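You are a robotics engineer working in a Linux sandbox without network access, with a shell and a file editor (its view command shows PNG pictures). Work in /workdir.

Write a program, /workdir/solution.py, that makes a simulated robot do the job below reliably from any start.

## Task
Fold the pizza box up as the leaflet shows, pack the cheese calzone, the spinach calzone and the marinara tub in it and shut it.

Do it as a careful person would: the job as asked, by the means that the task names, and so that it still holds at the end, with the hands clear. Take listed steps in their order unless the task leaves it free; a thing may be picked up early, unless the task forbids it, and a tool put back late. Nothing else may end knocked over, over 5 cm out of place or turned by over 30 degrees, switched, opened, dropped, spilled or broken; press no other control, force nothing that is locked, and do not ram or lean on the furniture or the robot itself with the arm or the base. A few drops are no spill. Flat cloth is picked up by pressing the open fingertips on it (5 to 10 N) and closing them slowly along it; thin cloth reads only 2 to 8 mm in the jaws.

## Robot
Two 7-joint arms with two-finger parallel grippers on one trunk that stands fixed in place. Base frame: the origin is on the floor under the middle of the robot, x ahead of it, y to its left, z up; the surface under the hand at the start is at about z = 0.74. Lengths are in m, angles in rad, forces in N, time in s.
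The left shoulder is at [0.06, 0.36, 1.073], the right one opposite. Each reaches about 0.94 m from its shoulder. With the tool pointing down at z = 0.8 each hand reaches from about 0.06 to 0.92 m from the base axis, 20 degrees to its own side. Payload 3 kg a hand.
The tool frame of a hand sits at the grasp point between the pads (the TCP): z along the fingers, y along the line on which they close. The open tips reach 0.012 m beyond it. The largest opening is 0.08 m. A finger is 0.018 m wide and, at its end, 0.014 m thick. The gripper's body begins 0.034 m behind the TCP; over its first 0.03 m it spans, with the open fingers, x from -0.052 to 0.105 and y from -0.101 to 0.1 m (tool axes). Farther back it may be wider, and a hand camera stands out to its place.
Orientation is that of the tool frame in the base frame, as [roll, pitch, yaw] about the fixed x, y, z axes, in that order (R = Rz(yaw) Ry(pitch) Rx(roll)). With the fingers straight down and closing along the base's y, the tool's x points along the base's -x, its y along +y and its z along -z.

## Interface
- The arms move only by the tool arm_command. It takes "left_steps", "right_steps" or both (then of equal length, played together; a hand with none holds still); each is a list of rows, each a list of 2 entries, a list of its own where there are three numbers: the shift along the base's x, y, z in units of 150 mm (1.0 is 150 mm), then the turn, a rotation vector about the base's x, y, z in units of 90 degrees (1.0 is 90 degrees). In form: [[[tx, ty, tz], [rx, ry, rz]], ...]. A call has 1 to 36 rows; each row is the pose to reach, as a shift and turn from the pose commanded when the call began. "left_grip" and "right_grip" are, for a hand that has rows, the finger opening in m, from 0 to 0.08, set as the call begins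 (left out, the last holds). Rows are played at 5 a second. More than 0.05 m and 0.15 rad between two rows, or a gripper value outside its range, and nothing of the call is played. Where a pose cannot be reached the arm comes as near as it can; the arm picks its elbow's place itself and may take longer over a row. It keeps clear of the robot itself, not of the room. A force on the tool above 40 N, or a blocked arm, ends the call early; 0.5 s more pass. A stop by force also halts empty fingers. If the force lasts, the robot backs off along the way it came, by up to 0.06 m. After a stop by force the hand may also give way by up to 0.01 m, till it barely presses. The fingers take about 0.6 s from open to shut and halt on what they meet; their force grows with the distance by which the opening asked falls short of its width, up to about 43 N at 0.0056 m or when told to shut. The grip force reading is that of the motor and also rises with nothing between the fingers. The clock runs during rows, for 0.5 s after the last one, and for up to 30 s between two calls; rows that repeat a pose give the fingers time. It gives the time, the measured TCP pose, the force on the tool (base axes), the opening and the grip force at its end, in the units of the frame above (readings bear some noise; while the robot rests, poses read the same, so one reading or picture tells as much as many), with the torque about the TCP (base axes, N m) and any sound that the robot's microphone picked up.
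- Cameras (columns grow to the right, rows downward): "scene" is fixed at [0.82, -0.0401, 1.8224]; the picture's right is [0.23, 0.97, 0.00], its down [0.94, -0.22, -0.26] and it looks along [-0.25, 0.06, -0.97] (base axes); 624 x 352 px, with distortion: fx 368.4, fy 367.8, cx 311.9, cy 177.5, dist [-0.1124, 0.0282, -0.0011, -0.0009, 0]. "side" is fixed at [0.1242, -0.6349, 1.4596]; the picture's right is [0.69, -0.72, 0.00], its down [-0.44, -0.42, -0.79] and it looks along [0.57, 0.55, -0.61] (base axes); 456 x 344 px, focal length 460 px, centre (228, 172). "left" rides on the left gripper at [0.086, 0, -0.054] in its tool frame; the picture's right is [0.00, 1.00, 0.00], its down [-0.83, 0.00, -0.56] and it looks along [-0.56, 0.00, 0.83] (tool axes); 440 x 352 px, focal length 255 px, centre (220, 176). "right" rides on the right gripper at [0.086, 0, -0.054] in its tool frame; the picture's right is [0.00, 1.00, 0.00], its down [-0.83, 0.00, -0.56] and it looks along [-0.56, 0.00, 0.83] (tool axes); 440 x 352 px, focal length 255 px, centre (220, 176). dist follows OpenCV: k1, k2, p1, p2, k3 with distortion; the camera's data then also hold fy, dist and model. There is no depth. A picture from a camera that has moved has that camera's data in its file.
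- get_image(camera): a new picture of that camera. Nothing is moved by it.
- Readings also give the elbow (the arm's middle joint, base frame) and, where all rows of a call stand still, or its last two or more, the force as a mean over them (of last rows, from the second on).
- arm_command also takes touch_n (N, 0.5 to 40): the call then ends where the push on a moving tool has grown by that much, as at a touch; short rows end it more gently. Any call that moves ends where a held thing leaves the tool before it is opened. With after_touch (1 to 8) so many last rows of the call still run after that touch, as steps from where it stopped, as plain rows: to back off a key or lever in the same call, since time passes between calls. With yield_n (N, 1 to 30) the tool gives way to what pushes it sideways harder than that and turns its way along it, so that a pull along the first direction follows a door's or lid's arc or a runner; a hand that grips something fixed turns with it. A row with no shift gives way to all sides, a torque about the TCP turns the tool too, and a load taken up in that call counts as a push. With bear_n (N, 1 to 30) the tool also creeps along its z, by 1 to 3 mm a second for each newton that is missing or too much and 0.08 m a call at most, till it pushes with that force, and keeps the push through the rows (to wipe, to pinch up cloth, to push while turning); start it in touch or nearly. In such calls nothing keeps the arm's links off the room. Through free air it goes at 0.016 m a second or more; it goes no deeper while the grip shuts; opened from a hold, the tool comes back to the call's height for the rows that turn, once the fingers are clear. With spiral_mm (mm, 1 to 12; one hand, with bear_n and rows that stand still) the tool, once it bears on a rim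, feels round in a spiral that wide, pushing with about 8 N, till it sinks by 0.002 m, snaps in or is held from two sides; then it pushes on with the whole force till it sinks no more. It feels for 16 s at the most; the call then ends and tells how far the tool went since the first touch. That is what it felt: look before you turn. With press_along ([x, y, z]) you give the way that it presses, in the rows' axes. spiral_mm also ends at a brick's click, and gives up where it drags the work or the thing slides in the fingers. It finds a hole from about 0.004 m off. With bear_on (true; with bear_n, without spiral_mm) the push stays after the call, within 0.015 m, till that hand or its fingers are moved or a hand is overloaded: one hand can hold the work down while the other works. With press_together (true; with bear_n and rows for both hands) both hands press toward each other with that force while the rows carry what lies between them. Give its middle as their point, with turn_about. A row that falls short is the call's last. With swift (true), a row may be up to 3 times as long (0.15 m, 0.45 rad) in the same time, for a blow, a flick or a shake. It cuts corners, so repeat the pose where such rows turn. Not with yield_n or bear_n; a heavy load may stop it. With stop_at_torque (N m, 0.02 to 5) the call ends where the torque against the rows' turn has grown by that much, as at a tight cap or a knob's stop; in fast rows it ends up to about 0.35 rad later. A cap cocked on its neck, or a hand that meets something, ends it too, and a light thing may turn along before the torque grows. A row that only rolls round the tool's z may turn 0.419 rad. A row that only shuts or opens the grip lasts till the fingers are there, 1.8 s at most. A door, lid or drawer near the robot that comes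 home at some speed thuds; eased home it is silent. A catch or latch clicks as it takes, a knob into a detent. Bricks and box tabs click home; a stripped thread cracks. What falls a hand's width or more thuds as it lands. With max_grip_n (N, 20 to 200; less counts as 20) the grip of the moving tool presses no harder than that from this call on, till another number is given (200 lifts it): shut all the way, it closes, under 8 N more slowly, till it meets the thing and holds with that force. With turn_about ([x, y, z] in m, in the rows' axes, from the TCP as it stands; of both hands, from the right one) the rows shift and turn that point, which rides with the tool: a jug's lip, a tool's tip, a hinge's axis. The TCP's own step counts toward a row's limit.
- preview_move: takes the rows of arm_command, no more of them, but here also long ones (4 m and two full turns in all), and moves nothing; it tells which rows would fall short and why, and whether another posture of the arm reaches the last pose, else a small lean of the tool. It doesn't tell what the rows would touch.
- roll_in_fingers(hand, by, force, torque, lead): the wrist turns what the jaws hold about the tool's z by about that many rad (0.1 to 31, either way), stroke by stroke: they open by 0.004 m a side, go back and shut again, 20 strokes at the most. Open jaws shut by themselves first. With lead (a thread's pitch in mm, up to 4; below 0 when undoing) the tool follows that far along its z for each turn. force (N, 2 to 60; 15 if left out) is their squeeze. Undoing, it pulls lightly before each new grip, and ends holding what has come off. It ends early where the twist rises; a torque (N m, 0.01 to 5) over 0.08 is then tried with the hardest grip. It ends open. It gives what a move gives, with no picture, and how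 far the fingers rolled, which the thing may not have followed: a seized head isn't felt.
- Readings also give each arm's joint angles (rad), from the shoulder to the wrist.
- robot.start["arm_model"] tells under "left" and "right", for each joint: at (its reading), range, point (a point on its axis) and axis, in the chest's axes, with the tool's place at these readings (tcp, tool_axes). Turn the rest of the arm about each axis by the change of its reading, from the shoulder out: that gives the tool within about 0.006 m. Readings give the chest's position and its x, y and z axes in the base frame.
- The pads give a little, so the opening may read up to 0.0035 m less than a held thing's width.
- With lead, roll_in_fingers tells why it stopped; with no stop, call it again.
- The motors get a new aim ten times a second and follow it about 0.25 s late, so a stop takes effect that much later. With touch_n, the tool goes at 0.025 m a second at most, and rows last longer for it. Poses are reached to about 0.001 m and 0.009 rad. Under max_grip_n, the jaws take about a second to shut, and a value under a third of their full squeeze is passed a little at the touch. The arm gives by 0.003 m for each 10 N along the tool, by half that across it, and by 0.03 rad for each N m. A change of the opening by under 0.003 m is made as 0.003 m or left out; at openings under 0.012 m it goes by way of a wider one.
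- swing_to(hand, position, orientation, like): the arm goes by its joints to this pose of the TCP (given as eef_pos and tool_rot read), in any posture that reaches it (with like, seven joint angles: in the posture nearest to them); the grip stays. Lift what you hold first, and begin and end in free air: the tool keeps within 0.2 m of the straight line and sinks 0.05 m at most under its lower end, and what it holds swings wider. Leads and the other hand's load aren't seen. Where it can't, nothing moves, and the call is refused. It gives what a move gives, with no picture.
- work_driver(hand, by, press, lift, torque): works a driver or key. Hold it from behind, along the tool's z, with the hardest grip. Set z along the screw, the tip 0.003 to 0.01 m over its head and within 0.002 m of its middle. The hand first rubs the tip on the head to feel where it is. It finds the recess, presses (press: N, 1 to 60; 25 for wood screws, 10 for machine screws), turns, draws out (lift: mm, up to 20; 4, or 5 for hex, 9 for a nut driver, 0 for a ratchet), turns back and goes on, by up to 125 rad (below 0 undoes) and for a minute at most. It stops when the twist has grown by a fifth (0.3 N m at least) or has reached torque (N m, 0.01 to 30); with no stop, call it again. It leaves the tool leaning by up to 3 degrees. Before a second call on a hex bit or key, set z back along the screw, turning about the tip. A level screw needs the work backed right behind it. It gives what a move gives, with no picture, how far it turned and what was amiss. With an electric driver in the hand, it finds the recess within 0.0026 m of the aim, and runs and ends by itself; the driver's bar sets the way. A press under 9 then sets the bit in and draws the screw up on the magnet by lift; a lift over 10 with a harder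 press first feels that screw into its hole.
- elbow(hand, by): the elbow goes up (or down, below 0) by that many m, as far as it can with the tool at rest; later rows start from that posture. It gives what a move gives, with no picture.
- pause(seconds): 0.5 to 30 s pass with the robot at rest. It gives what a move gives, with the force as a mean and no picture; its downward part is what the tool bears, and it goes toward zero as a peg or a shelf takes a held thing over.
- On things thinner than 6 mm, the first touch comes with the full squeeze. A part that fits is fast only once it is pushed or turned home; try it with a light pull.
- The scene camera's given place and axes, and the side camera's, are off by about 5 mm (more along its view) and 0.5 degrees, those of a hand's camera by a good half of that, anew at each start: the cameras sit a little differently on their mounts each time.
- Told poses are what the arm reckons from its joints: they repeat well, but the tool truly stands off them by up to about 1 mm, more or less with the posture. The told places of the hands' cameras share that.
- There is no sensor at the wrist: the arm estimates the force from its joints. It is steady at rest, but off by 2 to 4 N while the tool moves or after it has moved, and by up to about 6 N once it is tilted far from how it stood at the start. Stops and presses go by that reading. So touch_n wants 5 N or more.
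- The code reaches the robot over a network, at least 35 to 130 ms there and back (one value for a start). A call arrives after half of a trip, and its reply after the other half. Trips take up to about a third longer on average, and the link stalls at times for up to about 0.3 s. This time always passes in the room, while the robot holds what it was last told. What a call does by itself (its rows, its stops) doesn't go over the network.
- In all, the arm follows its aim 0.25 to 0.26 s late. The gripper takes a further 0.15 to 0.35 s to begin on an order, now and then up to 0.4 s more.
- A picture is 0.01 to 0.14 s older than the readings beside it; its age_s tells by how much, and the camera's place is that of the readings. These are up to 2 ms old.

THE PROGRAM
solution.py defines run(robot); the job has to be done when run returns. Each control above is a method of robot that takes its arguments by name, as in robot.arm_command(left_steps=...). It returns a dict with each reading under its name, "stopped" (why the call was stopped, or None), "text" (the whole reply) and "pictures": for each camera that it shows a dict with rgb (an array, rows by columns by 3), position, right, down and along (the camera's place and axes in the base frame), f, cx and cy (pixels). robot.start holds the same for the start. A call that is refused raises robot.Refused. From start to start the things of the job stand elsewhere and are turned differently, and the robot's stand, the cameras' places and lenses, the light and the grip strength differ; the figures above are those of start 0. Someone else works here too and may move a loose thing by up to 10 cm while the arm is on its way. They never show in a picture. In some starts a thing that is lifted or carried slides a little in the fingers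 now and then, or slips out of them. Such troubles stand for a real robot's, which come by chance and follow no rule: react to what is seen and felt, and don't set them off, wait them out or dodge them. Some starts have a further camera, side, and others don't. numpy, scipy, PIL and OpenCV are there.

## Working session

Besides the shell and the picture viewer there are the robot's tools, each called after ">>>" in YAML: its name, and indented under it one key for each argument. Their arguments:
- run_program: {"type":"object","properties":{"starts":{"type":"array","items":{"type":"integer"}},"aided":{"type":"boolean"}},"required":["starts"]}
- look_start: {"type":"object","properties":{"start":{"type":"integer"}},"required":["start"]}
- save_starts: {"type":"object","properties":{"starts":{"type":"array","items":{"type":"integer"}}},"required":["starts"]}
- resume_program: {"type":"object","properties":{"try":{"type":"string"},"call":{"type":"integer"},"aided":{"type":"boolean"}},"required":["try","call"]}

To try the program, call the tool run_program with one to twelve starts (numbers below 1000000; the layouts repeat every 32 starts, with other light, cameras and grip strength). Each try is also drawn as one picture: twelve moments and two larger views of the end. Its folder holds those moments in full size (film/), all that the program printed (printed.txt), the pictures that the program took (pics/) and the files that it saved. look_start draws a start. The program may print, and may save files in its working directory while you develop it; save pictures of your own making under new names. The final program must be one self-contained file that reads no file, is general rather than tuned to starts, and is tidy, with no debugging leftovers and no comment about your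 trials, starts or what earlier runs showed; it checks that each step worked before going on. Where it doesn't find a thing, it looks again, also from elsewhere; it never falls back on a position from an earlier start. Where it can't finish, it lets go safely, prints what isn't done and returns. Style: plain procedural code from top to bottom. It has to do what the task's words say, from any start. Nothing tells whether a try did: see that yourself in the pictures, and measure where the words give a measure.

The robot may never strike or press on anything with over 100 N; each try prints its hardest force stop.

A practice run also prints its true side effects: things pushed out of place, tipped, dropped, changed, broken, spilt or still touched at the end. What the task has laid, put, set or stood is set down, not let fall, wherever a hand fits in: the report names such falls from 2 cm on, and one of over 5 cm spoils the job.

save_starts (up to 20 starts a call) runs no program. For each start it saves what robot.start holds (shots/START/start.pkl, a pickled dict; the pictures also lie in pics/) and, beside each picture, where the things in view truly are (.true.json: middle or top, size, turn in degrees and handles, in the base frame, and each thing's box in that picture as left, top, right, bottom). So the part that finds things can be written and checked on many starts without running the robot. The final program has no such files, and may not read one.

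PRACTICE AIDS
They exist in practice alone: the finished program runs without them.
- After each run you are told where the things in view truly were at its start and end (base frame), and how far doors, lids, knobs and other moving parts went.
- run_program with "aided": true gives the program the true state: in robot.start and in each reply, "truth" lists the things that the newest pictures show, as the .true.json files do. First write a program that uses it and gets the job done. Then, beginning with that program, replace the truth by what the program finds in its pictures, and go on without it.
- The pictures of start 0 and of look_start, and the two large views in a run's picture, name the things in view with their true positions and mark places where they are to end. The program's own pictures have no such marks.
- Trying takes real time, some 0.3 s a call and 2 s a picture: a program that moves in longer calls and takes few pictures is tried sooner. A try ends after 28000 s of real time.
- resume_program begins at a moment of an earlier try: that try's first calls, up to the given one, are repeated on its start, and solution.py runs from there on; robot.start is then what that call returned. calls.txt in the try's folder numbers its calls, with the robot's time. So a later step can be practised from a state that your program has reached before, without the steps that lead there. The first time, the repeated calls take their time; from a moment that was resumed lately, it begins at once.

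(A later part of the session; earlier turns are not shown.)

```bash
sed -i "/slide_check = /d; s/    move('left', (aim('left')\[0\] + box_point((0, 12, 3)) - box_point((0, 0, 0)), axes_of(aim('left'))), step=0.004)/    move('left', raised(on_flap(9, 70), 3), step=0.004)/" src/f_fold.py
cat > src/g_run.py <<'E'

# ---------------------------------------------------------------- the job

def withdraw():
    """Set down what is carried, let go of the box and take both hands out of the way."""
    hand, state['load'] = state['load'], None
    if hand and holds_food(hand):
        move(hand, raised(aim(hand), (TABLE_Z + 0.02 - aim(hand)[0][2]) * 1000), touch_n=7)
    for hand in HANDS:
        grip(hand, min(80, opening(hand) + (20 if opening(hand) > 1 else 0)), max_grip_n=200)
    for hand in HANDS:
        if aim(hand)[0][2] < TABLE_Z + 0.22:
            move(hand, backed(aim(hand), 80), may_stop=True)
    for hand in HANDS * 2:
        try:
            park(hand)
        except (Setback, state['robot'].Refused) as trouble:
            print(f'The {hand} hand is not yet out of the way: {trouble}')


def attempt(action, look_again=None, tries=TRIES):
    """Do an action; after a setback let go, look again and repeat it. Returns whether it got done."""
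    for count in range(tries):
        try:
            if count and look_again:
                look_again()
            action()
            return True
        except (Setback, state['robot'].Refused) as trouble:
            print(f'Setback: {trouble}')
            withdraw()
    return False


def fold(action, hand, results, also=None, lid=False):
    """Make a fold and see that it stays. results gives the angles at which the creases should then rest,
    also those of other creases that move along."""
    def look():
        locate_box(hand, list(results), lid)

    def unfinished():
        return [name for name, angle in results.items() if state['folds'][name] < angle - 15]

    def fold_and_look():
        if unfinished():
            action()
            state['folds'].update(results, **(also or {}))
            look()
        if unfinished():
            raise Setback(f'the {unfinished()[0]} has not stayed folded')

    return attempt(fold_and_look, look)


def job():
    """The steps of the job in their order, each as what it does and a function that tells whether it got done."""
    def look_at_table():
        find_all_food(locate_box('left'))

    def ear(hand, end):
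        return lambda: fold(lambda: fold_ear(hand, end), hand, {ear_name(SIDE_OF[hand], end): 54})

    def packing(slot):
        return lambda: attempt(lambda: pack(slot), look_at_table, 6)

    def both(part, angle):
        return {f'{name} {part}': angle for name in NAME_OF.values()}

    tray = {'wall top': 86, 'inner wall': 93, **both('front ear', 90), **both('back ear', 50)}
    return [
        ('find the blank and the food', lambda: attempt(survey)),
        ('move the food out of the way', lambda: attempt(clear_work_place, look_at_table, 8)),
        ('fold up the right side', lambda: fold(fold_right_side, 'left', {'right side': 57})),
        ('fold up the left side', lambda: fold(fold_left_side, 'right', {'left side': 57})),
        ('fold in the left back ear', ear('right', -1)),
        ('fold in the left front ear', ear('right', 1)),
        ('fold in the right back ear', ear('left', -1)),
        ('fold in the right front ear', ear('left', 1)),
        ('fold up the front wall', lambda: fold(raise_front_wall, 'left', {'front wall': 55}, {
            'wall top': 6, 'inner wall': 2, **both('front ear', 66), **both('side', 55)})),
        ('roll the front wall over', lambda: fold(roll_front_wall, 'left', {'front wall': 90, **both('side', 89)}, tray)),
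        ('raise the back wall and fold the flap', lambda: fold(
            raise_lid, 'left', {'back wall': 35, 'lid flap': 60}, both('back ear', 84), lid=True)),
        ('fold in the wings', lambda: fold(fold_wings, 'left', both('lid wing', 55), lid=True)),
        ('find the food again', lambda: attempt(look_at_table)),
        ('pack the first calzone', packing(SLOTS[0])),
        ('pack the second calzone', packing(SLOTS[1])),
        ('pack the marinara tub', packing(SLOTS[2])),
        ('tuck the wings into the box', lambda: fold(tuck_wings, 'left', {'back wall': 90, 'lid': 60}, {
            **both('lid wing', 87), **both('back ear', 90)})),
        ('tuck the flap in and shut the lid', lambda: fold(tuck_flap, 'left', {'lid': 91, 'lid flap': 88})),
    ]


def run(robot):
    state.update(robot=robot, reply=robot.start, clicks=0, load=None, mount={hand: np.zeros(6) for hand in HANDS},
                 folds={panel[0]: 0 for panel in PANELS[1:]})
    state['aim'] = {hand: measured(hand) for hand in HANDS}
    steps = job()
    for index, (_, step) in enumerate(steps):
        if not step():
            print('Not done: ' + '; '.join(what for what, _ in steps[index:]) + '.')
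            return
    withdraw()
    print('The box is folded, packed and shut.')
E
cat > src/dev.py <<'E'


# ================= DEV OVERLAY =================
import pickle, os, time, traceback, inspect
np.set_printoptions(precision=1, suppress=True, linewidth=200)
DEV = dict(n=0, T={}, looks=0)
def log(*a): print(*a, file=open('log.txt', 'a'))
def fmt(v): return '(' + ' '.join('%.1f' % x for x in v) + ')'
class Spy:
    def __init__(s, r): s.r = r; s.start = r.start; s.Refused = r.Refused
    def __getattr__(s, name):
        def call(**kw):
            where = [f.function + ':' + str(f.lineno) for f in inspect.stack(0)[1:9] if f.function not in ('play', 'move', 'grip', 'wait', '<lambda>', '<listcomp>', 'call')][:2]
            try: r = getattr(s.r, name)(**kw)
            except s.r.Refused as e:
                DEV['n'] += 1; log(f"[{DEV['n']}] REFUSED {name} {where} {e}"); raise
            DEV['n'] += 1
            if name == 'get_image':
                DEV['now'] = {t['name']: t for t in r.get('truth', [])}; DEV['T'].update(DEV['now'])
            else:
                DEV['last'] = r
            extra = [l for l in r['text'].split('\n') if l and not l.startswith(('t:', 'left_', 'right_', 'chest', 'stops so far', 'left joints', 'right joints'))]
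            if name in ('arm_command', 'swing_to'):
                x, y, yaw = state.get('box', (0, 0, 0)); Q = yawed(yaw); out = []
                for h in HANDS:
                    if h + '_steps' in kw or kw.get('hand') == h or np.linalg.norm(r[h + '_contact_force']) > 6:
                        out.append(f"{h[0].upper()}{fmt((np.array(r[h + '_eef_pos']) - (x, y, TABLE_Z)) @ Q * 1000)} F{fmt(np.array(r[h + '_contact_force']) @ Q)} op{r[h + '_opening'] * 1000:.1f}/{r[h + '_finger_force']}")
                log(f"[{DEV['n']}]", '<'.join(where), 'SW' if name == 'swing_to' else '', *out, *[e[:130] for e in extra if name != 'swing_to' or r['stopped']])
            return r
        return call
def tbox():
    b = DEV['T'].get('pizza box'); return b and (b['centre'][0], b['centre'][1], wrap(b['yaw'] + 180))
def tfolds(): return {k[10:]: t['now'] for k, t in DEV['T'].items() if 'now' in t and k.startswith('pizza box ')}
_snap, _accept, _gather, _fit_box, _print = snap, accept_box, gather_food, fit_box, print
def snap(hand):
    p = _snap(hand); DEV['looks'] += 1; p['id'] = DEV['looks']
    os.makedirs('looks', exist_ok=True)
    q = {k: v for k, v in p.items() if k not in ('rgb', 'pale', 'free')}
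    q.update(rgb=p['rgb'].astype(np.uint8), tool=measured(hand), width=opening(hand), T=dict(DEV['T']), now=list(DEV.get('now', [])), step=DEV.get('step'), call=DEV['n'],
             by=[f.function for f in inspect.stack(0)[1:6]], state={k: pickle.loads(pickle.dumps(state.get(k))) for k in ('box', 'folds', 'mount', 'edge', 'end', 'food')})
    pickle.dump(q, open(f"looks/{p['id']:03d}.pkl", 'wb')); return p
def fit_box(pictures, measure, span, spin):
    pickle.dump(dict(ids=[p['id'] for p in pictures], measure=list(measure), span=span, spin=spin), open(f"looks/{pictures[-1]['id']:03d}.fit", 'wb'))
    g, sh = _fit_box(pictures, measure, span, spin); t, f = tbox(), tfolds()
    log(f"FIT {[p['id'] for p in pictures]} share {sh:.2f} at {fmt((g['x'], g['y'], g['yaw']))}", 'err ' + fmt((g['x'] - t[0] * 1000, g['y'] - t[1] * 1000, wrap(g['yaw'] - t[2]))) if t else '',
        {m: (round(float(g[m])), f.get(m)) for m in measure}, 'TRUE', {k: v for k, v in f.items() if abs(v - state['folds'][k]) > 4 and k not in measure})
    if USE_TRUTH and t and span < 200 and 'edge' in state:
        g.update({m: f.get(m, g[m]) for m in measure}, x=t[0] * 1000, y=t[1] * 1000, yaw=t[2]); sh = 1
    return g, sh
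def gather_food(pictures):
    ok = _gather(pictures); out = []
    for it in state['food']:
        c = [t for k, t in DEV['T'].items() if it['kind'] in k]
        out.append(it['kind'][0] + fmt(it['at'] * 1000) + f"{it['yaw']:.0f}" + ('e' + fmt(min(((it['at'] - t['centre'][:2]) * 1000 for t in c), key=np.linalg.norm)) if c else ''))
    if pictures: log('FOOD', [p['id'] for p in pictures], ok, *out)
    return ok
def print(*a, **k):
    if 'file' not in k: log('PRINT', *a)
    _print(*a, **k)
def run(robot):
    spy = Spy(robot)
    state.update(robot=spy, reply=robot.start, clicks=0, load=None, mount={hand: np.zeros(6) for hand in HANDS}, folds={panel[0]: 0 for panel in PANELS[1:]})
    state['aim'] = {hand: measured(hand) for hand in HANDS}
    first = 0
    if RESUME:
        saved = pickle.load(open(f'/workdir/runs/{RESUME[0]}/step{RESUME[1]:02d}.pkl', 'rb')); first = RESUME[1]
        spy.start = saved.pop('start'); DEV['n'] = saved.pop('n'); state.update(saved)
    steps = job()
    try:
        for index, (what, step) in enumerate(steps):
            if index < first: continue
            if index > LAST: return
            wait(0.5); DEV['step'] = index
            pickle.dump({**{k: v for k, v in state.items() if k not in ('robot', 'reply')}, 'n': DEV['n'], 'start': {k: v for k, v in spy.start.items() if k != 'pictures'}}, open(f'step{index:02d}.pkl', 'wb'))
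            log(f"==== STEP {index} call {DEV['n']} t={state['reply']['t']} cpu={time.process_time():.0f}: {what}", f"edge {state['edge']:.4f} end {state['end']:.3f} mount {state['mount']}" if index == 1 else '')
            if not step():
                print('Not done: ' + what); return
        withdraw(); print('The box is folded, packed and shut.')
    except Exception:
        log(traceback.format_exc()); raise
E
cat > build.sh <<'E'
#!/bin/bash
# ./build.sh            -> final solution.py
# ./build.sh dev 'USE_TRUTH=1;RESUME=("036_start27",5);LAST=9'
cd /workdir; cat src/[a-c]_*.py src/d_look.py src/[e-g]_*.py > main.py
if [ "$1" = dev ]; then (cat main.py; echo "USE_TRUTH=0;RESUME=None;LAST=99;$2"; cat src/dev.py) > solution.py; else cp main.py solution.py; fi
python3 -m py_compile solution.py; wc -l main.py
E
chmod +x build.sh; ./build.sh dev 'USE_TRUTH=1'
cat > dry.py <<'E'
import sys,pickle,time
exec(open('main.py').read())
from lay import truth
np.set_printoptions(precision=2,suppress=True,linewidth=160)
import inspect
class Fake:
    class Refused(Exception): pass
    def __init__(s,n):
        s.start=pickle.load(open(f'shots/{n}/start.pkl','rb')); s.q={h:np.array(s.start[h+'_joint angles']) for h in HANDS}; s.w={h:.08 for h in HANDS}; s.calls=0; s.warn={}
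    def rep(s,stop=None):
        s.calls+=1; r=dict(stopped=stop,text='')
        for h in HANDS:
            p,R=s.p[h]; r[h+'_eef_pos']=p; r[h+'_tool_rot']=Rotation.from_matrix(R).as_euler('xyz'); r[h+'_opening']=s.w[h]; r[h+'_finger_force']=6
        return r
    def chk(s,h,room):
        w=[f.function+':'+str(f.lineno) for f in inspect.stack(0)[2:9] if f.function not in('play','move','grip','<listcomp>','travel','view','approach')][0]
        if room<0.15: s.warn[w,h]=min(s.warn.get((w,h),9),round(room,3))
        d=np.linalg.norm(backed(s.p['left'],207)[0]-backed(s.p['right'],207)[0])
        if d<0.19: s.warn[w,'wrists']=min(s.warn.get((w,'wrists'),9),round(d,3))
    def arm_command(s,**k):
        base=dict(s.p)
        for h in HANDS:
            if h+'_grip' in k: assert 0<=k[h+'_grip']<=0.08; s.w[h]=k[h+'_grip']
        for i in range(len(k.get('left_steps') or k['right_steps'])):
            for h in HANDS:
                if h+'_steps' in k:
                    t,r=k[h+'_steps'][i]; new=(base[h][0]+np.array(t)*.15,Rotation.from_rotvec(np.array(r)*np.pi/2).as_matrix()@base[h][1])
                    assert np.linalg.norm(new[0]-s.p[h][0])<0.05 and np.linalg.norm(rotation_between(new[1],s.p[h][1]))<0.15
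                    s.p[h]=new; s.q[h],room=solve_arm(h,new,s.q[h]); s.chk(h,room)
        return s.rep('touch' if k.get('touch_n')==6 else None)
    def swing_to(s,hand,position,orientation,like):
        s.p[hand]=np.array(position),Rotation.from_euler('xyz',orientation).as_matrix(); s.q[hand],room=solve_arm(hand,s.p[hand],np.array(like)); s.chk(hand,room); return s.rep()
    def pause(s,seconds): return s.rep()
EDGE={n:0.5 for n in (3,5,10,11,12,14,15,19,20,21,22)}
def setup(n,edge=None):
    r=Fake(n); state.update(robot=r,reply=r.start,clicks=0,load=None,mount={h:np.zeros(6) for h in HANDS},folds={p[0]:0 for p in PANELS[1:]})
    state['aim']={h:measured(h) for h in HANDS}; r.p=dict(state['aim']); T=truth(n); b=T['pizza box']
    state.update(box=(b['centre'][0],b['centre'][1],wrap(b['yaw']+180)),edge=edge or EDGE.get(n,.45),end=0.35,leaflet=np.zeros(PLAN.shape[:2]))
    state['food']=[dict(kind=k.split()[1],at=np.array(T[k]['centre'][:2]),yaw=(T[k]['yaw']+180)*('cal' in k)) for k in ('cheese calzone','spinach calzone','marinara tub')]
    return r
def snap(h): return None
def find_food(p): return [dict(i) for i in state['food']]
def gather_food(p): return len(p)>1
def fit_box(p,m,a,b): x,y,w=state['box']; return dict(x=x*1000,y=y*1000,yaw=w,**state['folds']),1
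def fit_outline(p,g,s): return g,1
def still_pinched(*a): pass
if __name__=='__main__':
  for n,e in ((27,.45),(21,.5)):
    r=setup(n,e); t=time.time()
    for v in FOOD_VIEWS: table_view(*v)
    calibrate_cameras()
    for what,step in job()[1:]:
        ok=step()
        if r.warn or not ok: print(n,what,ok,r.warn); r.warn={}
    print(n,r.calls,time.time()-t)
E
python3 dry.py 2>&1 | sed 's/np.float64//g'
```

```text
1492 main.py
27 raise the back wall and fold the flap True {('raise_lid:1284', 'wrists'): (0.182), ('locate_box:647', 'left'): (-0.015)}
27 tuck the wings into the box True {('tuck_wings:1338', 'left'): (-0.009), ('tuck_wings:1338', 'right'): (-0.025), ('push:1333', 'left'): (0.033), ('push:1333', 'right'): (-0.003)}
27 421 5.933506011962891
21 move the food out of the way True {('calibrate_cameras:661', 'left'): (-0.123)}
21 fold in the left front ear True {('fold_ear:1142', 'right'): (-0.012), ('fold_ear:1143', 'right'): (-0.025), ('fold_ear:1146', 'right'): (-0.336), ('fold_ear:1150', 'right'): (-0.319), ('let_go:1049', 'right'): (-0.118), ('let_go:1050', 'right'): (-0.03)}
21 raise the back wall and fold the flap True {('raise_lid:1284', 'wrists'): (0.182), ('locate_box:647', 'left'): (-0.046)}
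21 tuck the wings into the box True {('tuck_wings:1338', 'left'): (0.139), ('tuck_wings:1338', 'right'): (0.122), ('push:1333', 'right'): (0.147)}
21 422 6.01315712928772
```

```bash
cd /workdir && ls && wc -l src/*.py
```

```text
__pycache__
build.sh
dry.py
kin.py
last.sh
lay.py
lib0.py
m.png
main.py
mont.py
old
pics
runs
shots
solution.py
src
start0
t1.py
tv.py
vis.py
  266 src/a_base.py
  219 src/b_vision.py
  137 src/c_table.py
   92 src/d_look.py
   80 src/dev.py
  229 src/e_food.py
  444 src/f_fold.py
  105 src/g_run.py
 1572 total
```

```bash
cd /workdir && cat src/a_base.py src/b_vision.py
```

```text
"""Fold a pizza box from its flat blank, pack two calzones and a tub of sauce in it and shut it.

A pose is a pair (position, axes) in the base frame, in metres. Places on the box are given in
millimetres in the box's own frame: its origin lies under the middle of the box's floor, Y points
to the front wall and Z up. Angles are in degrees.
"""
import itertools

import cv2
import numpy as np
from scipy.spatial.transform import Rotation

HANDS = ('left', 'right')
OTHER = {'left': 'right', 'right': 'left'}
SIDE_OF = {'left': -1, 'right': 1}      # the side of the box (sign of X) on which each hand works
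NAME_OF = {-1: 'right', 1: 'left'}      # those sides as seen from the front of the box
TABLE_Z = 0.74
DOWN = np.diag([-1.0, 1.0, -1.0])       # fingers down, camera toward the robot
CAMERA_AT = np.array([0.086, 0.0, -0.054])
CAMERA_TILT = 34.0
SET_TIME = 35                           # seconds for which a fold is held so that its crease sets
TRIES = 3

state = {}                              # the robot, its last readings and all that has been found


class Setback(Exception):
    """A step did not go as it should."""


# ---------------------------------------------------------------- geometry

def vec(*values):
    return np.array(values, float)


def unit(v):
    return np.asarray(v, float) / np.linalg.norm(v)


def cos_sin(angle):
    return np.cos(np.radians(angle)), np.sin(np.radians(angle))


def turn(axis, angle):
    """Rotation matrix about an axis."""
    x, y, z = unit(axis)
    c, s = cos_sin(angle)
    cross = np.array([[0, -z, y], [z, 0, -x], [-y, x, 0]])
    return np.eye(3) + s * cross + (1 - c) * cross @ cross


def yawed(angle):
    return turn((0, 0, 1), angle)


def wrap(angle):
    return (angle + 180) % 360 - 180


def rotation_between(start, end):
    return Rotation.from_matrix(end @ start.T).as_rotvec()


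def tool_axes(fingers, closing):
    """Tool axes with the fingers pointing one way and closing along another."""
    z = unit(fingers)
    y = unit(closing - z * np.dot(closing, z))
    return np.column_stack([np.cross(y, z), y, z])


def leaning(lean, camera):
    """Fingers down and closing along X; the camera is toward Y (1) or -Y (-1), the hand leans that way."""
    c, s = cos_sin(lean)
    return tool_axes((0, -camera * s, -c), vec(camera, 0, 0))


def box_point(point):
    x, y, yaw = state['box']
    return vec(x, y, TABLE_Z) + yawed(yaw) @ np.asarray(point, float) / 1000


def on_box(point, axes):
    return box_point(point), yawed(state['box'][2]) @ axes


def turned_about(pose, point, axis, angle):
    """The pose turned about a line that is given in the box's frame."""
    centre, rotation = box_point(point), turn(yawed(state['box'][2]) @ axis, angle)
    return centre + rotation @ (pose[0] - centre), rotation @ pose[1]


def raised(pose, mm):
    return pose[0] + vec(0, 0, mm / 1000), pose[1]


def backed(pose, mm):
    return pose[0] - pose[1][:, 2] * mm / 1000, pose[1]


def sweep(start, end, step):
    """Values from just after start to end, no farther apart than step."""
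    count = int(np.ceil(np.max(np.abs(np.subtract(end, start))) / step))
    return np.linspace(start, end, max(count, 1) + 1)[1:]


# ---------------------------------------------------------------- arm kinematics

def arm_at(hand, joints):
    """Tool pose, and a point and the axis of each joint, for these joint angles."""
    start = state['robot'].start
    model = start['arm_model'][hand]
    place, axes = np.array(start['chest position']), np.array(start['chest axes']).T
    points, directions = [], []
    for angle, zero, point, axis in zip(joints, model['at'], np.array(model['point']), model['axis']):
        points.append(place + axes @ point)
        directions.append(axes @ unit(axis))
        axes = axes @ turn(axis, np.degrees(angle - zero))
        place = points[-1] - axes @ point
    tool = place + axes @ model['tcp'], axes @ np.array(model['tool_axes']).T
    return tool, np.array(points), np.array(directions)


def solve_arm(hand, pose, joints):
    """Joint angles for a pose, found from the given ones, and their least room to a limit (rad).

    The room is below zero where the pose is missed."""
    low, high = np.array(state['robot'].start['arm_model'][hand]['range']).T
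    for _ in range(80):
        tool, points, directions = arm_at(hand, joints)
        miss = np.r_[pose[0] - tool[0], 0.3 * rotation_between(tool[1], pose[1])]
        jacobian = np.vstack([np.cross(directions, tool[0] - points).T, 0.3 * directions.T])
        inverse = jacobian.T @ np.linalg.inv(jacobian @ jacobian.T + 1e-4 * np.eye(6))
        change = inverse @ miss
        change *= min(1, 0.3 / (np.abs(change).max() + 1e-9))
        off_middle = (2 * joints - low - high) / (high - low)
        change -= (np.eye(7) - inverse @ jacobian) @ (0.1 * off_middle ** 3)
        joints, before = np.clip(joints + change, low, high), joints
        if np.abs(joints - before).max() < 3e-3:
            break
    if np.linalg.norm(miss) > 0.002:
        return joints, -np.linalg.norm(miss)
    return joints, np.minimum(joints - low, high - joints).min()


def posture(hand, pose):
    """The elbow-up posture that reaches a pose best, as solve_arm gives it."""
    seeds = [vec(0.2, 0.1, 0.1, 2.0, 0.0, 1.1, roll) for roll in (-2.8, -0.8, 1.2)]
    return max((solve_arm(hand, pose, seed) for seed in seeds), key=lambda found: found[1])


def can_follow(hand, poses):
    """Whether the arm can pass through the poses with room to spare in every joint."""
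    joints, room = posture(hand, poses[0])
    for pose in poses[1:]:
        if room < 0.12:
            break
        joints, room = solve_arm(hand, pose, joints)
    return room >= 0.12


# ---------------------------------------------------------------- moving

def measured(hand):
    reply = state['reply']
    return np.array(reply[hand + '_eef_pos']), Rotation.from_euler('xyz', reply[hand + '_tool_rot']).as_matrix()


def aim(hand):
    return state['aim'][hand]


def opening(hand):
    return state['reply'][hand + '_opening'] * 1000


def rows_through(paths, step, twist):
    """Split the hands' paths into equally many poses, at most step (m) and twist (rad) apart."""
    rows = {hand: [] for hand in paths}
    last = {hand: aim(hand) for hand in paths}
    for index in range(max(len(path) for path in paths.values())):
        goal = {hand: path[min(index, len(path) - 1)] for hand, path in paths.items()}
        moves = {hand: (goal[hand][0] - last[hand][0], rotation_between(last[hand][1], goal[hand][1]))
                 for hand in paths}
        longest = max(max(np.linalg.norm(shift) / step, np.linalg.norm(spin) / twist) for shift, spin in moves.values())
        for hand, (shift, spin) in moves.items():
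            for part in sweep(0, 1, 1 / max(longest, 1)):
                axes = Rotation.from_rotvec(part * spin).as_matrix() @ last[hand][1]
                rows[hand].append((last[hand][0] + part * shift, axes))
        last = goal
    return rows


def play(paths, step=0.04, twist=0.14, may_stop=False, **options):
    """Take one hand or both through their poses. Returns whether the move was stopped on its way."""
    rows = rows_through(paths, step, twist)
    for first in range(0, len(next(iter(rows.values()))), 36):
        for hand in paths:
            place, axes = aim(hand)
            options[hand + '_steps'] = [
                [((row[0] - place) / 0.15).tolist(), (rotation_between(axes, row[1]) / (np.pi / 2)).tolist()]
                for row in rows[hand][first:first + 36]]
        reply = state['reply'] = state['robot'].arm_command(**options)
        state['clicks'] += sum(line.count('click') for line in reply['text'].splitlines() if line.startswith('heard'))
        short = [hand for hand in paths if hand + ' hand out of reach' in reply['text']]
        for hand in HANDS:
            if reply['stopped'] or hand in short:
                state['aim'][hand] = measured(hand)
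            elif hand in paths:
                state['aim'][hand] = rows[hand][first:first + 36][-1]
        if reply['stopped']:
            if may_stop or 'touch_n' in options:
                return True
            raise Setback(reply['stopped'])
        if short and not may_stop:
            raise Setback(f'the {short[0]} hand fell short')
    return False


def move(hand, *poses, width=None, **options):
    """Take one hand through poses; width is the opening (mm) to set on the way."""
    if width is not None:
        options[hand + '_grip'] = width / 1000
    return play({hand: list(poses)}, **options)


def grip(hand, width, rows=3, **options):
    move(hand, *[aim(hand)] * rows, width=width, may_stop=True, **options)


def pinch(hand, what, thickness=3):
    """Shut the fingers on card and make sure that it is between them."""
    grip(hand, 0, rows=4)
    still_pinched(hand, what, thickness)


def still_pinched(hand, what, thickness=3):
    if not 0.5 * thickness < opening(hand) < thickness + 3:
        raise Setback(f'the {what} is not in the fingers')


def wait(seconds):
    for start in np.arange(0, seconds, 30):
        state['reply'] = state['robot'].pause(seconds=float(min(30, seconds - start)))


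def travel(hand, pose):
    """Swing through free air to a pose, rising first if the hand is low."""
    low = (TABLE_Z + 0.18 - aim(hand)[0][2]) * 1000
    if low > 5:
        move(hand, raised(aim(hand), low), may_stop=True)
    reply = state['reply'] = state['robot'].swing_to(
        hand=hand, position=pose[0].tolist(), orientation=Rotation.from_matrix(pose[1]).as_euler('xyz').tolist(),
        like=posture(hand, pose)[0].tolist())
    for each in HANDS if reply['stopped'] else [hand]:
        state['aim'][each] = measured(each)
    if reply['stopped']:
        raise Setback(reply['stopped'])


def park(hand):
    """Put a hand out of the way, high and to its own side."""
    place = vec(0.42, 0.5, 1.05) if hand == 'left' else vec(0.42, -0.6, 1.05)
    if np.linalg.norm(aim(hand)[0] - place) > 0.02:
        travel(hand, (place, yawed(60 * SIDE_OF[hand]) @ DOWN))


# ---------------------------------------------------------------- pictures

def snap(hand):
    """A picture from a hand's camera, with a mask of the pixels that the fingers leave free."""
    wait(0.5)
    return prepared(hand, state['robot'].get_image(camera=hand)['pictures'][hand], measured(hand), opening(hand))


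def prepared(hand, shot, tool, width):
    picture = dict(hand=hand, rgb=shot['rgb'].astype(np.float32), place=np.array(shot['position']),
                   axes=np.column_stack([shot['right'], shot['down'], shot['along']]),
                   focal=shot['f'], centre=vec(shot['cx'], shot['cy']) - 0.5)
    picture['pale'] = cv2.GaussianBlur(picture['rgb'].min(axis=2), (0, 0), 0.6)
    free = np.zeros(picture['pale'].shape, np.uint8)
    free[3:-3, 3:-3] = 1
    for side in (-1, 1):
        finger = [(x, side * (width / 2 + y), z) for x in (-12, 12)
                  for y, z in ((-4, 14), (18, 14), (-4, -34), (32, -34))]
        pixels = project(picture, tool[0] + np.array(finger) / 1000 @ tool[1].T, np.zeros(6))
        cv2.fillConvexPoly(free, cv2.convexHull(pixels.astype(np.int32)), 0)
    picture['free'] = free.astype(np.float32)
    return picture


def project(picture, points, mount=None):
    """Pixels of points; mount is the camera's offset from its told place (mm, then degrees)."""
    mount = state['mount'][picture['hand']] if mount is None else mount
    seen = (points - picture['place']) @ picture['axes'] - mount[:3] / 1000
    seen = seen @ Rotation.from_rotvec(np.radians(mount[3:])).as_matrix()
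    return picture['centre'] + picture['focal'] * seen[..., :2] / np.maximum(seen[..., 2:], 0.02)


def sample(image, pixels):
    """The image's values at pixels given as rows by columns by 2; zero outside it."""
    return cv2.remap(image, pixels.astype(np.float32), None, cv2.INTER_LINEAR)


def view_pose(target, distance, heading, slant):
    """Hand pose whose camera sees the target clear of the fingers, looking toward heading at a slant from above."""
    c, s = cos_sin(slant)
    axes = yawed(heading) @ turn((0, 1, 0), CAMERA_TILT - slant - 8) @ DOWN
    return target - distance * yawed(heading) @ vec(s, 0, -c) - axes @ CAMERA_AT, axes


def view(hand, target, distance, heading, slant):
    park(OTHER[hand])
    travel(hand, view_pose(target, distance, heading, slant))
    if opening(hand) < 75:
        grip(hand, 80)
    return snap(hand)


# ---------------------------------------------------------------- seeing the box

def blank_panels():
    """The panels of the flat blank: name, parent, a point of the hinge, the way away from it, convex outlines."""
    def band(half, y0, y1):
        return [(-half, y0), (half, y0), (half, y1), (-half, y1)]

    tabs = [[(s * 33, 207), (s * 67, 207), (s * 67, 210), (s * 33, 210)] for s in (-1, 1)]
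    panels = [('floor', None, (0, 0), (0, 1), [band(91.5, -96.6, 96.6)]),
              ('front wall', 'floor', (0, 96.6), (0, 1), [band(91.5, 96.6, 149.6)]),
              ('wall top', 'front wall', (0, 149.6), (0, 1), [band(88, 149.6, 156.4)]),
              ('inner wall', 'wall top', (0, 156.4), (0, 1), [band(86.3, 156.4, 207)] + tabs),
              ('back wall', 'floor', (0, -96.6), (0, -1), [band(91.5, -96.6, -149.5)]),
              ('lid', 'back wall', (0, -149.5), (0, -1), [band(87, -149.5, -332.6)]),
              ('lid flap', 'lid', (0, -332.6), (0, -1), [[(-81, -332.6), (81, -332.6), (70, -377.3), (-70, -377.3)]])]
    wing = [(87, -156.5), (104, -163.5), (116, -176), (125, -191), (131, -208), (131, -308), (87, -325)]
    ear = [(94, 93.2), (142, 93.2), (142, 134), (132, 153), (94, 153)]
    for s, name in NAME_OF.items():
        wall = [(s * x, y) for x, y in ((91.5, -93.2), (143.5, -93.2), (143.5, 93.2), (91.5, 93.2))]
        panels.append((name + ' side', 'floor', (s * 91.5, 0), (s, 0), [wall]))
        panels.append((name + ' lid wing', 'lid', (s * 87, 0), (s, 0), [[(s * x, y) for x, y in wing]]))
        for end in (-1, 1):
            panels.append((ear_name(s, end), name + ' side', (0, end * 93.2), (0, end),
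                           [[(s * x, end * y) for x, y in ear]]))
    return panels


def ear_name(side, end):
    return NAME_OF[side] + (' front ear' if end > 0 else ' back ear')


PANELS = blank_panels()


def box_slabs(guess):
    """The corners (base frame) of every piece of card; guess gives x, y (mm), yaw and the folds' angles."""
    frames = {None: (vec(guess['x'], guess['y'], TABLE_Z * 1000 + 1.5), yawed(guess['yaw']))}
    slabs = []
    for name, parent, hinge, (dx, dy), outlines in PANELS:
        place, axes = frames[parent]
        pivot, folded = vec(*hinge, 0), axes @ turn((dy, -dx, 0), guess.get(name, 0))
        frames[name] = place + (axes - folded) @ pivot, folded
        for outline in outlines:
            corners = np.array([(x, y, z) for z in (-1.5, 1.5) for x, y in outline])
            slabs.append((frames[name][0] + corners @ folded.T) / 1000)
    return slabs


def silhouette(picture, slabs, spacing=0.005):
    """Points on the box's outline in a picture, as weights of the slabs' corners, and the outward directions."""
    corners = np.vstack(slabs)
    pixels = project(picture, corners)
    weights, normals, hulls, first = [], [], [], 0
    for slab in slabs:
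        ring = first + cv2.convexHull(pixels[first:first + len(slab)].astype(np.float32), returnPoints=False)[:, 0]
        along = pixels[np.roll(ring, -1)] - pixels[ring]
        outward = np.column_stack([along[:, 1], -along[:, 0]]) / (np.linalg.norm(along, axis=1)[:, None] + 1e-9)
        hulls.append((outward, np.sum(outward * pixels[ring], axis=1)))
        for a, b, normal in zip(ring, np.roll(ring, -1), outward):
            count = int(np.linalg.norm(corners[a] - corners[b]) / spacing)
            for part in (np.arange(count) + 0.5) / max(count, 1):
                weights.append(np.zeros(len(corners)))
                weights[-1][[a, b]] = 1 - part, part
                normals.append(normal)
        first += len(slab)
    weights, normals = np.array(weights), np.array(normals)
    points = project(picture, weights @ corners)
    open_air = np.ones(len(points), bool)
    for (outward, offsets), reach in itertools.product(hulls, (1, 4)):
        open_air &= ((points + reach * normals) @ outward.T - offsets).max(axis=1) > 0
    return weights[open_air], normals[open_air]


def outline_score(picture, guess, shifts, reach):
    """For each shift (m) of the guessed box: how well its outline parts pale card from a darker ground."""
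    slabs = box_slabs(guess)
    weights, normals = silhouette(picture, slabs, 0.005 if len(shifts) == 1 else 0.012)
    pixels = project(picture, weights @ np.vstack(slabs) + shifts[:, None])
    pale = cv2.GaussianBlur(picture['pale'], (0, 0), reach / 2.5)
    inside, outside = sample(pale, pixels - reach * normals), sample(pale, pixels + reach * normals)
    seen = sample(picture['free'], pixels - reach * normals) * sample(picture['free'], pixels + reach * normals)
    return np.sum(seen * (np.clip((inside - outside) / (0.3 * inside + 1), 0, 1) - 0.35), axis=1)


def edge_offsets(picture, pixels, normals, reach):
    """How far outward of each pixel the card's edge lies, whether there is one, and whether the pixel is in view."""
    offsets = np.arange(-reach - 1, reach + 1.25, 0.25)
    lines = pixels[:, None] + offsets[:, None] * normals[:, None]
    profile = sample(picture['pale'], lines)
    drop = profile[:, :-8] - profile[:, 8:]
    offsets, rows = offsets[4:-4], np.arange(len(pixels))
    peak = np.argmax(drop * (1 - 0.4 * np.abs(offsets) / reach), axis=1)
    near = np.clip(drop - 0.6 * drop[rows, peak][:, None], 0, None) * (np.abs(offsets - offsets[peak][:, None]) < 1.6)
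    seen = sample(picture['free'], lines).min(axis=1) > 0.99
    return near @ offsets / (near.sum(axis=1) + 1e-9), seen & (drop[rows, peak] > 6 + 0.08 * profile[rows, peak]), seen


def fit_outline(pictures, guess, spreads, reaches=(8, 5, 3, 2, 2)):
    """Adjust the values named in spreads, each about that uncertain, till the outline lies on the card's edges.

    Returns the new guess and the share of the visible outline that fits. Values named (hand, 0..5) are the
    offsets of that hand's camera."""
    names, spread = list(spreads), np.array(list(spreads.values()))
    prior = np.array([guess[name] for name in names], float)
    values = prior.copy()

    def pixels_for(values, outlines):
        trial = {**guess, **dict(zip(names, values))}
        corners = np.vstack(box_slabs(trial))
        mounts = {hand: vec(*[trial.get((hand, k), state['mount'][hand][k]) for k in range(6)]) for hand in HANDS}
        return [project(picture, weights @ corners, mounts[picture['hand']])
                for picture, (weights, _) in zip(pictures, outlines)]

    for reach in reaches:
        slabs = box_slabs({**guess, **dict(zip(names, values))})
        outlines = [silhouette(picture, slabs) for picture in pictures]
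        pixels, normals = pixels_for(values, outlines), [outward for _, outward in outlines]
        edges = [edge_offsets(*each, reach) for each in zip(pictures, pixels, normals)]
        miss, found, seen = (np.concatenate(part) for part in zip(*edges))
        slopes = np.column_stack([
            np.sum((np.vstack(pixels_for(values + nudge, outlines)) - np.vstack(pixels)) * np.vstack(normals), axis=1)
            for nudge in 0.1 * np.eye(len(names))]) / 0.1
        change = np.zeros(len(names))
        for _ in range(5):
            trust = found / (1 + ((miss - slopes @ change) / (0.25 * reach)) ** 2) ** 2
            change = np.linalg.solve(slopes.T * trust @ slopes + np.diag(spread ** -2.0),
                                     slopes.T * trust @ miss + (prior - values) / spread ** 2)
        values = values + change
    fitting = found & (np.abs(miss - slopes @ change) < 1.2)
    return {**guess, **dict(zip(names, values))}, fitting.sum() / max(seen.sum(), 100)


def likely_places(pictures, guess, span, spin):
    """The best few guesses for the box within span (mm) and spin (degrees) of this one."""
    steps = np.linspace(-span, span, 2 * int(np.ceil(span / 10)) + 1)
    shifts = np.array([(x, y, 0) for x in steps for y in steps])
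    found = []
    for yaw in guess['yaw'] + np.arange(-spin, spin + 1, 3):
        score = sum(outline_score(picture, {**guess, 'yaw': yaw}, shifts / 1000, 6) for picture in pictures)
        x, y, _ = shifts[np.argmax(score)]
        found.append((score.max(), {**guess, 'x': guess['x'] + x, 'y': guess['y'] + y, 'yaw': wrap(yaw)}))
    return [place for _, place in sorted(found, key=lambda each: -each[0])[:1 if span < 50 else 4]]


def likely_folds(pictures, guess, names):
    """The guess with the named folds at the angles that suit the pictures best."""
    for name in names:
        trials = [guess] + [{**guess, name: angle} for angle in range(0, 100, 3)]
        scores = [sum(outline_score(picture, trial, np.zeros((1, 3)), 2)[0] for picture in pictures) for trial in trials]
        scores[0] += 3
        guess = trials[np.argmax(scores)]
    return guess


def fit_box(pictures, measure, span, spin):
    """The box's place and folds that suit the pictures best, and the share of its outline that fits."""
    x, y, yaw = state['box']
    guess = {'x': x * 1000, 'y': y * 1000, 'yaw': yaw, **state['folds']}
    spreads = {'x': 20, 'y': 20, 'yaw': 5, **{name: 2 for name, angle in state['folds'].items() if angle}}
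    fits = [fit_outline(pictures, place, spreads) for place in likely_places(pictures, guess, span, spin)]
    guess, share = max(fits, key=lambda fit: fit[1])
    if not measure:
        return guess, share
    guess = likely_folds(pictures, {**guess, **state['folds']}, measure)
    return fit_outline(pictures, guess, {**spreads, **dict.fromkeys(measure, 6)}, (4, 3, 2, 2))
```

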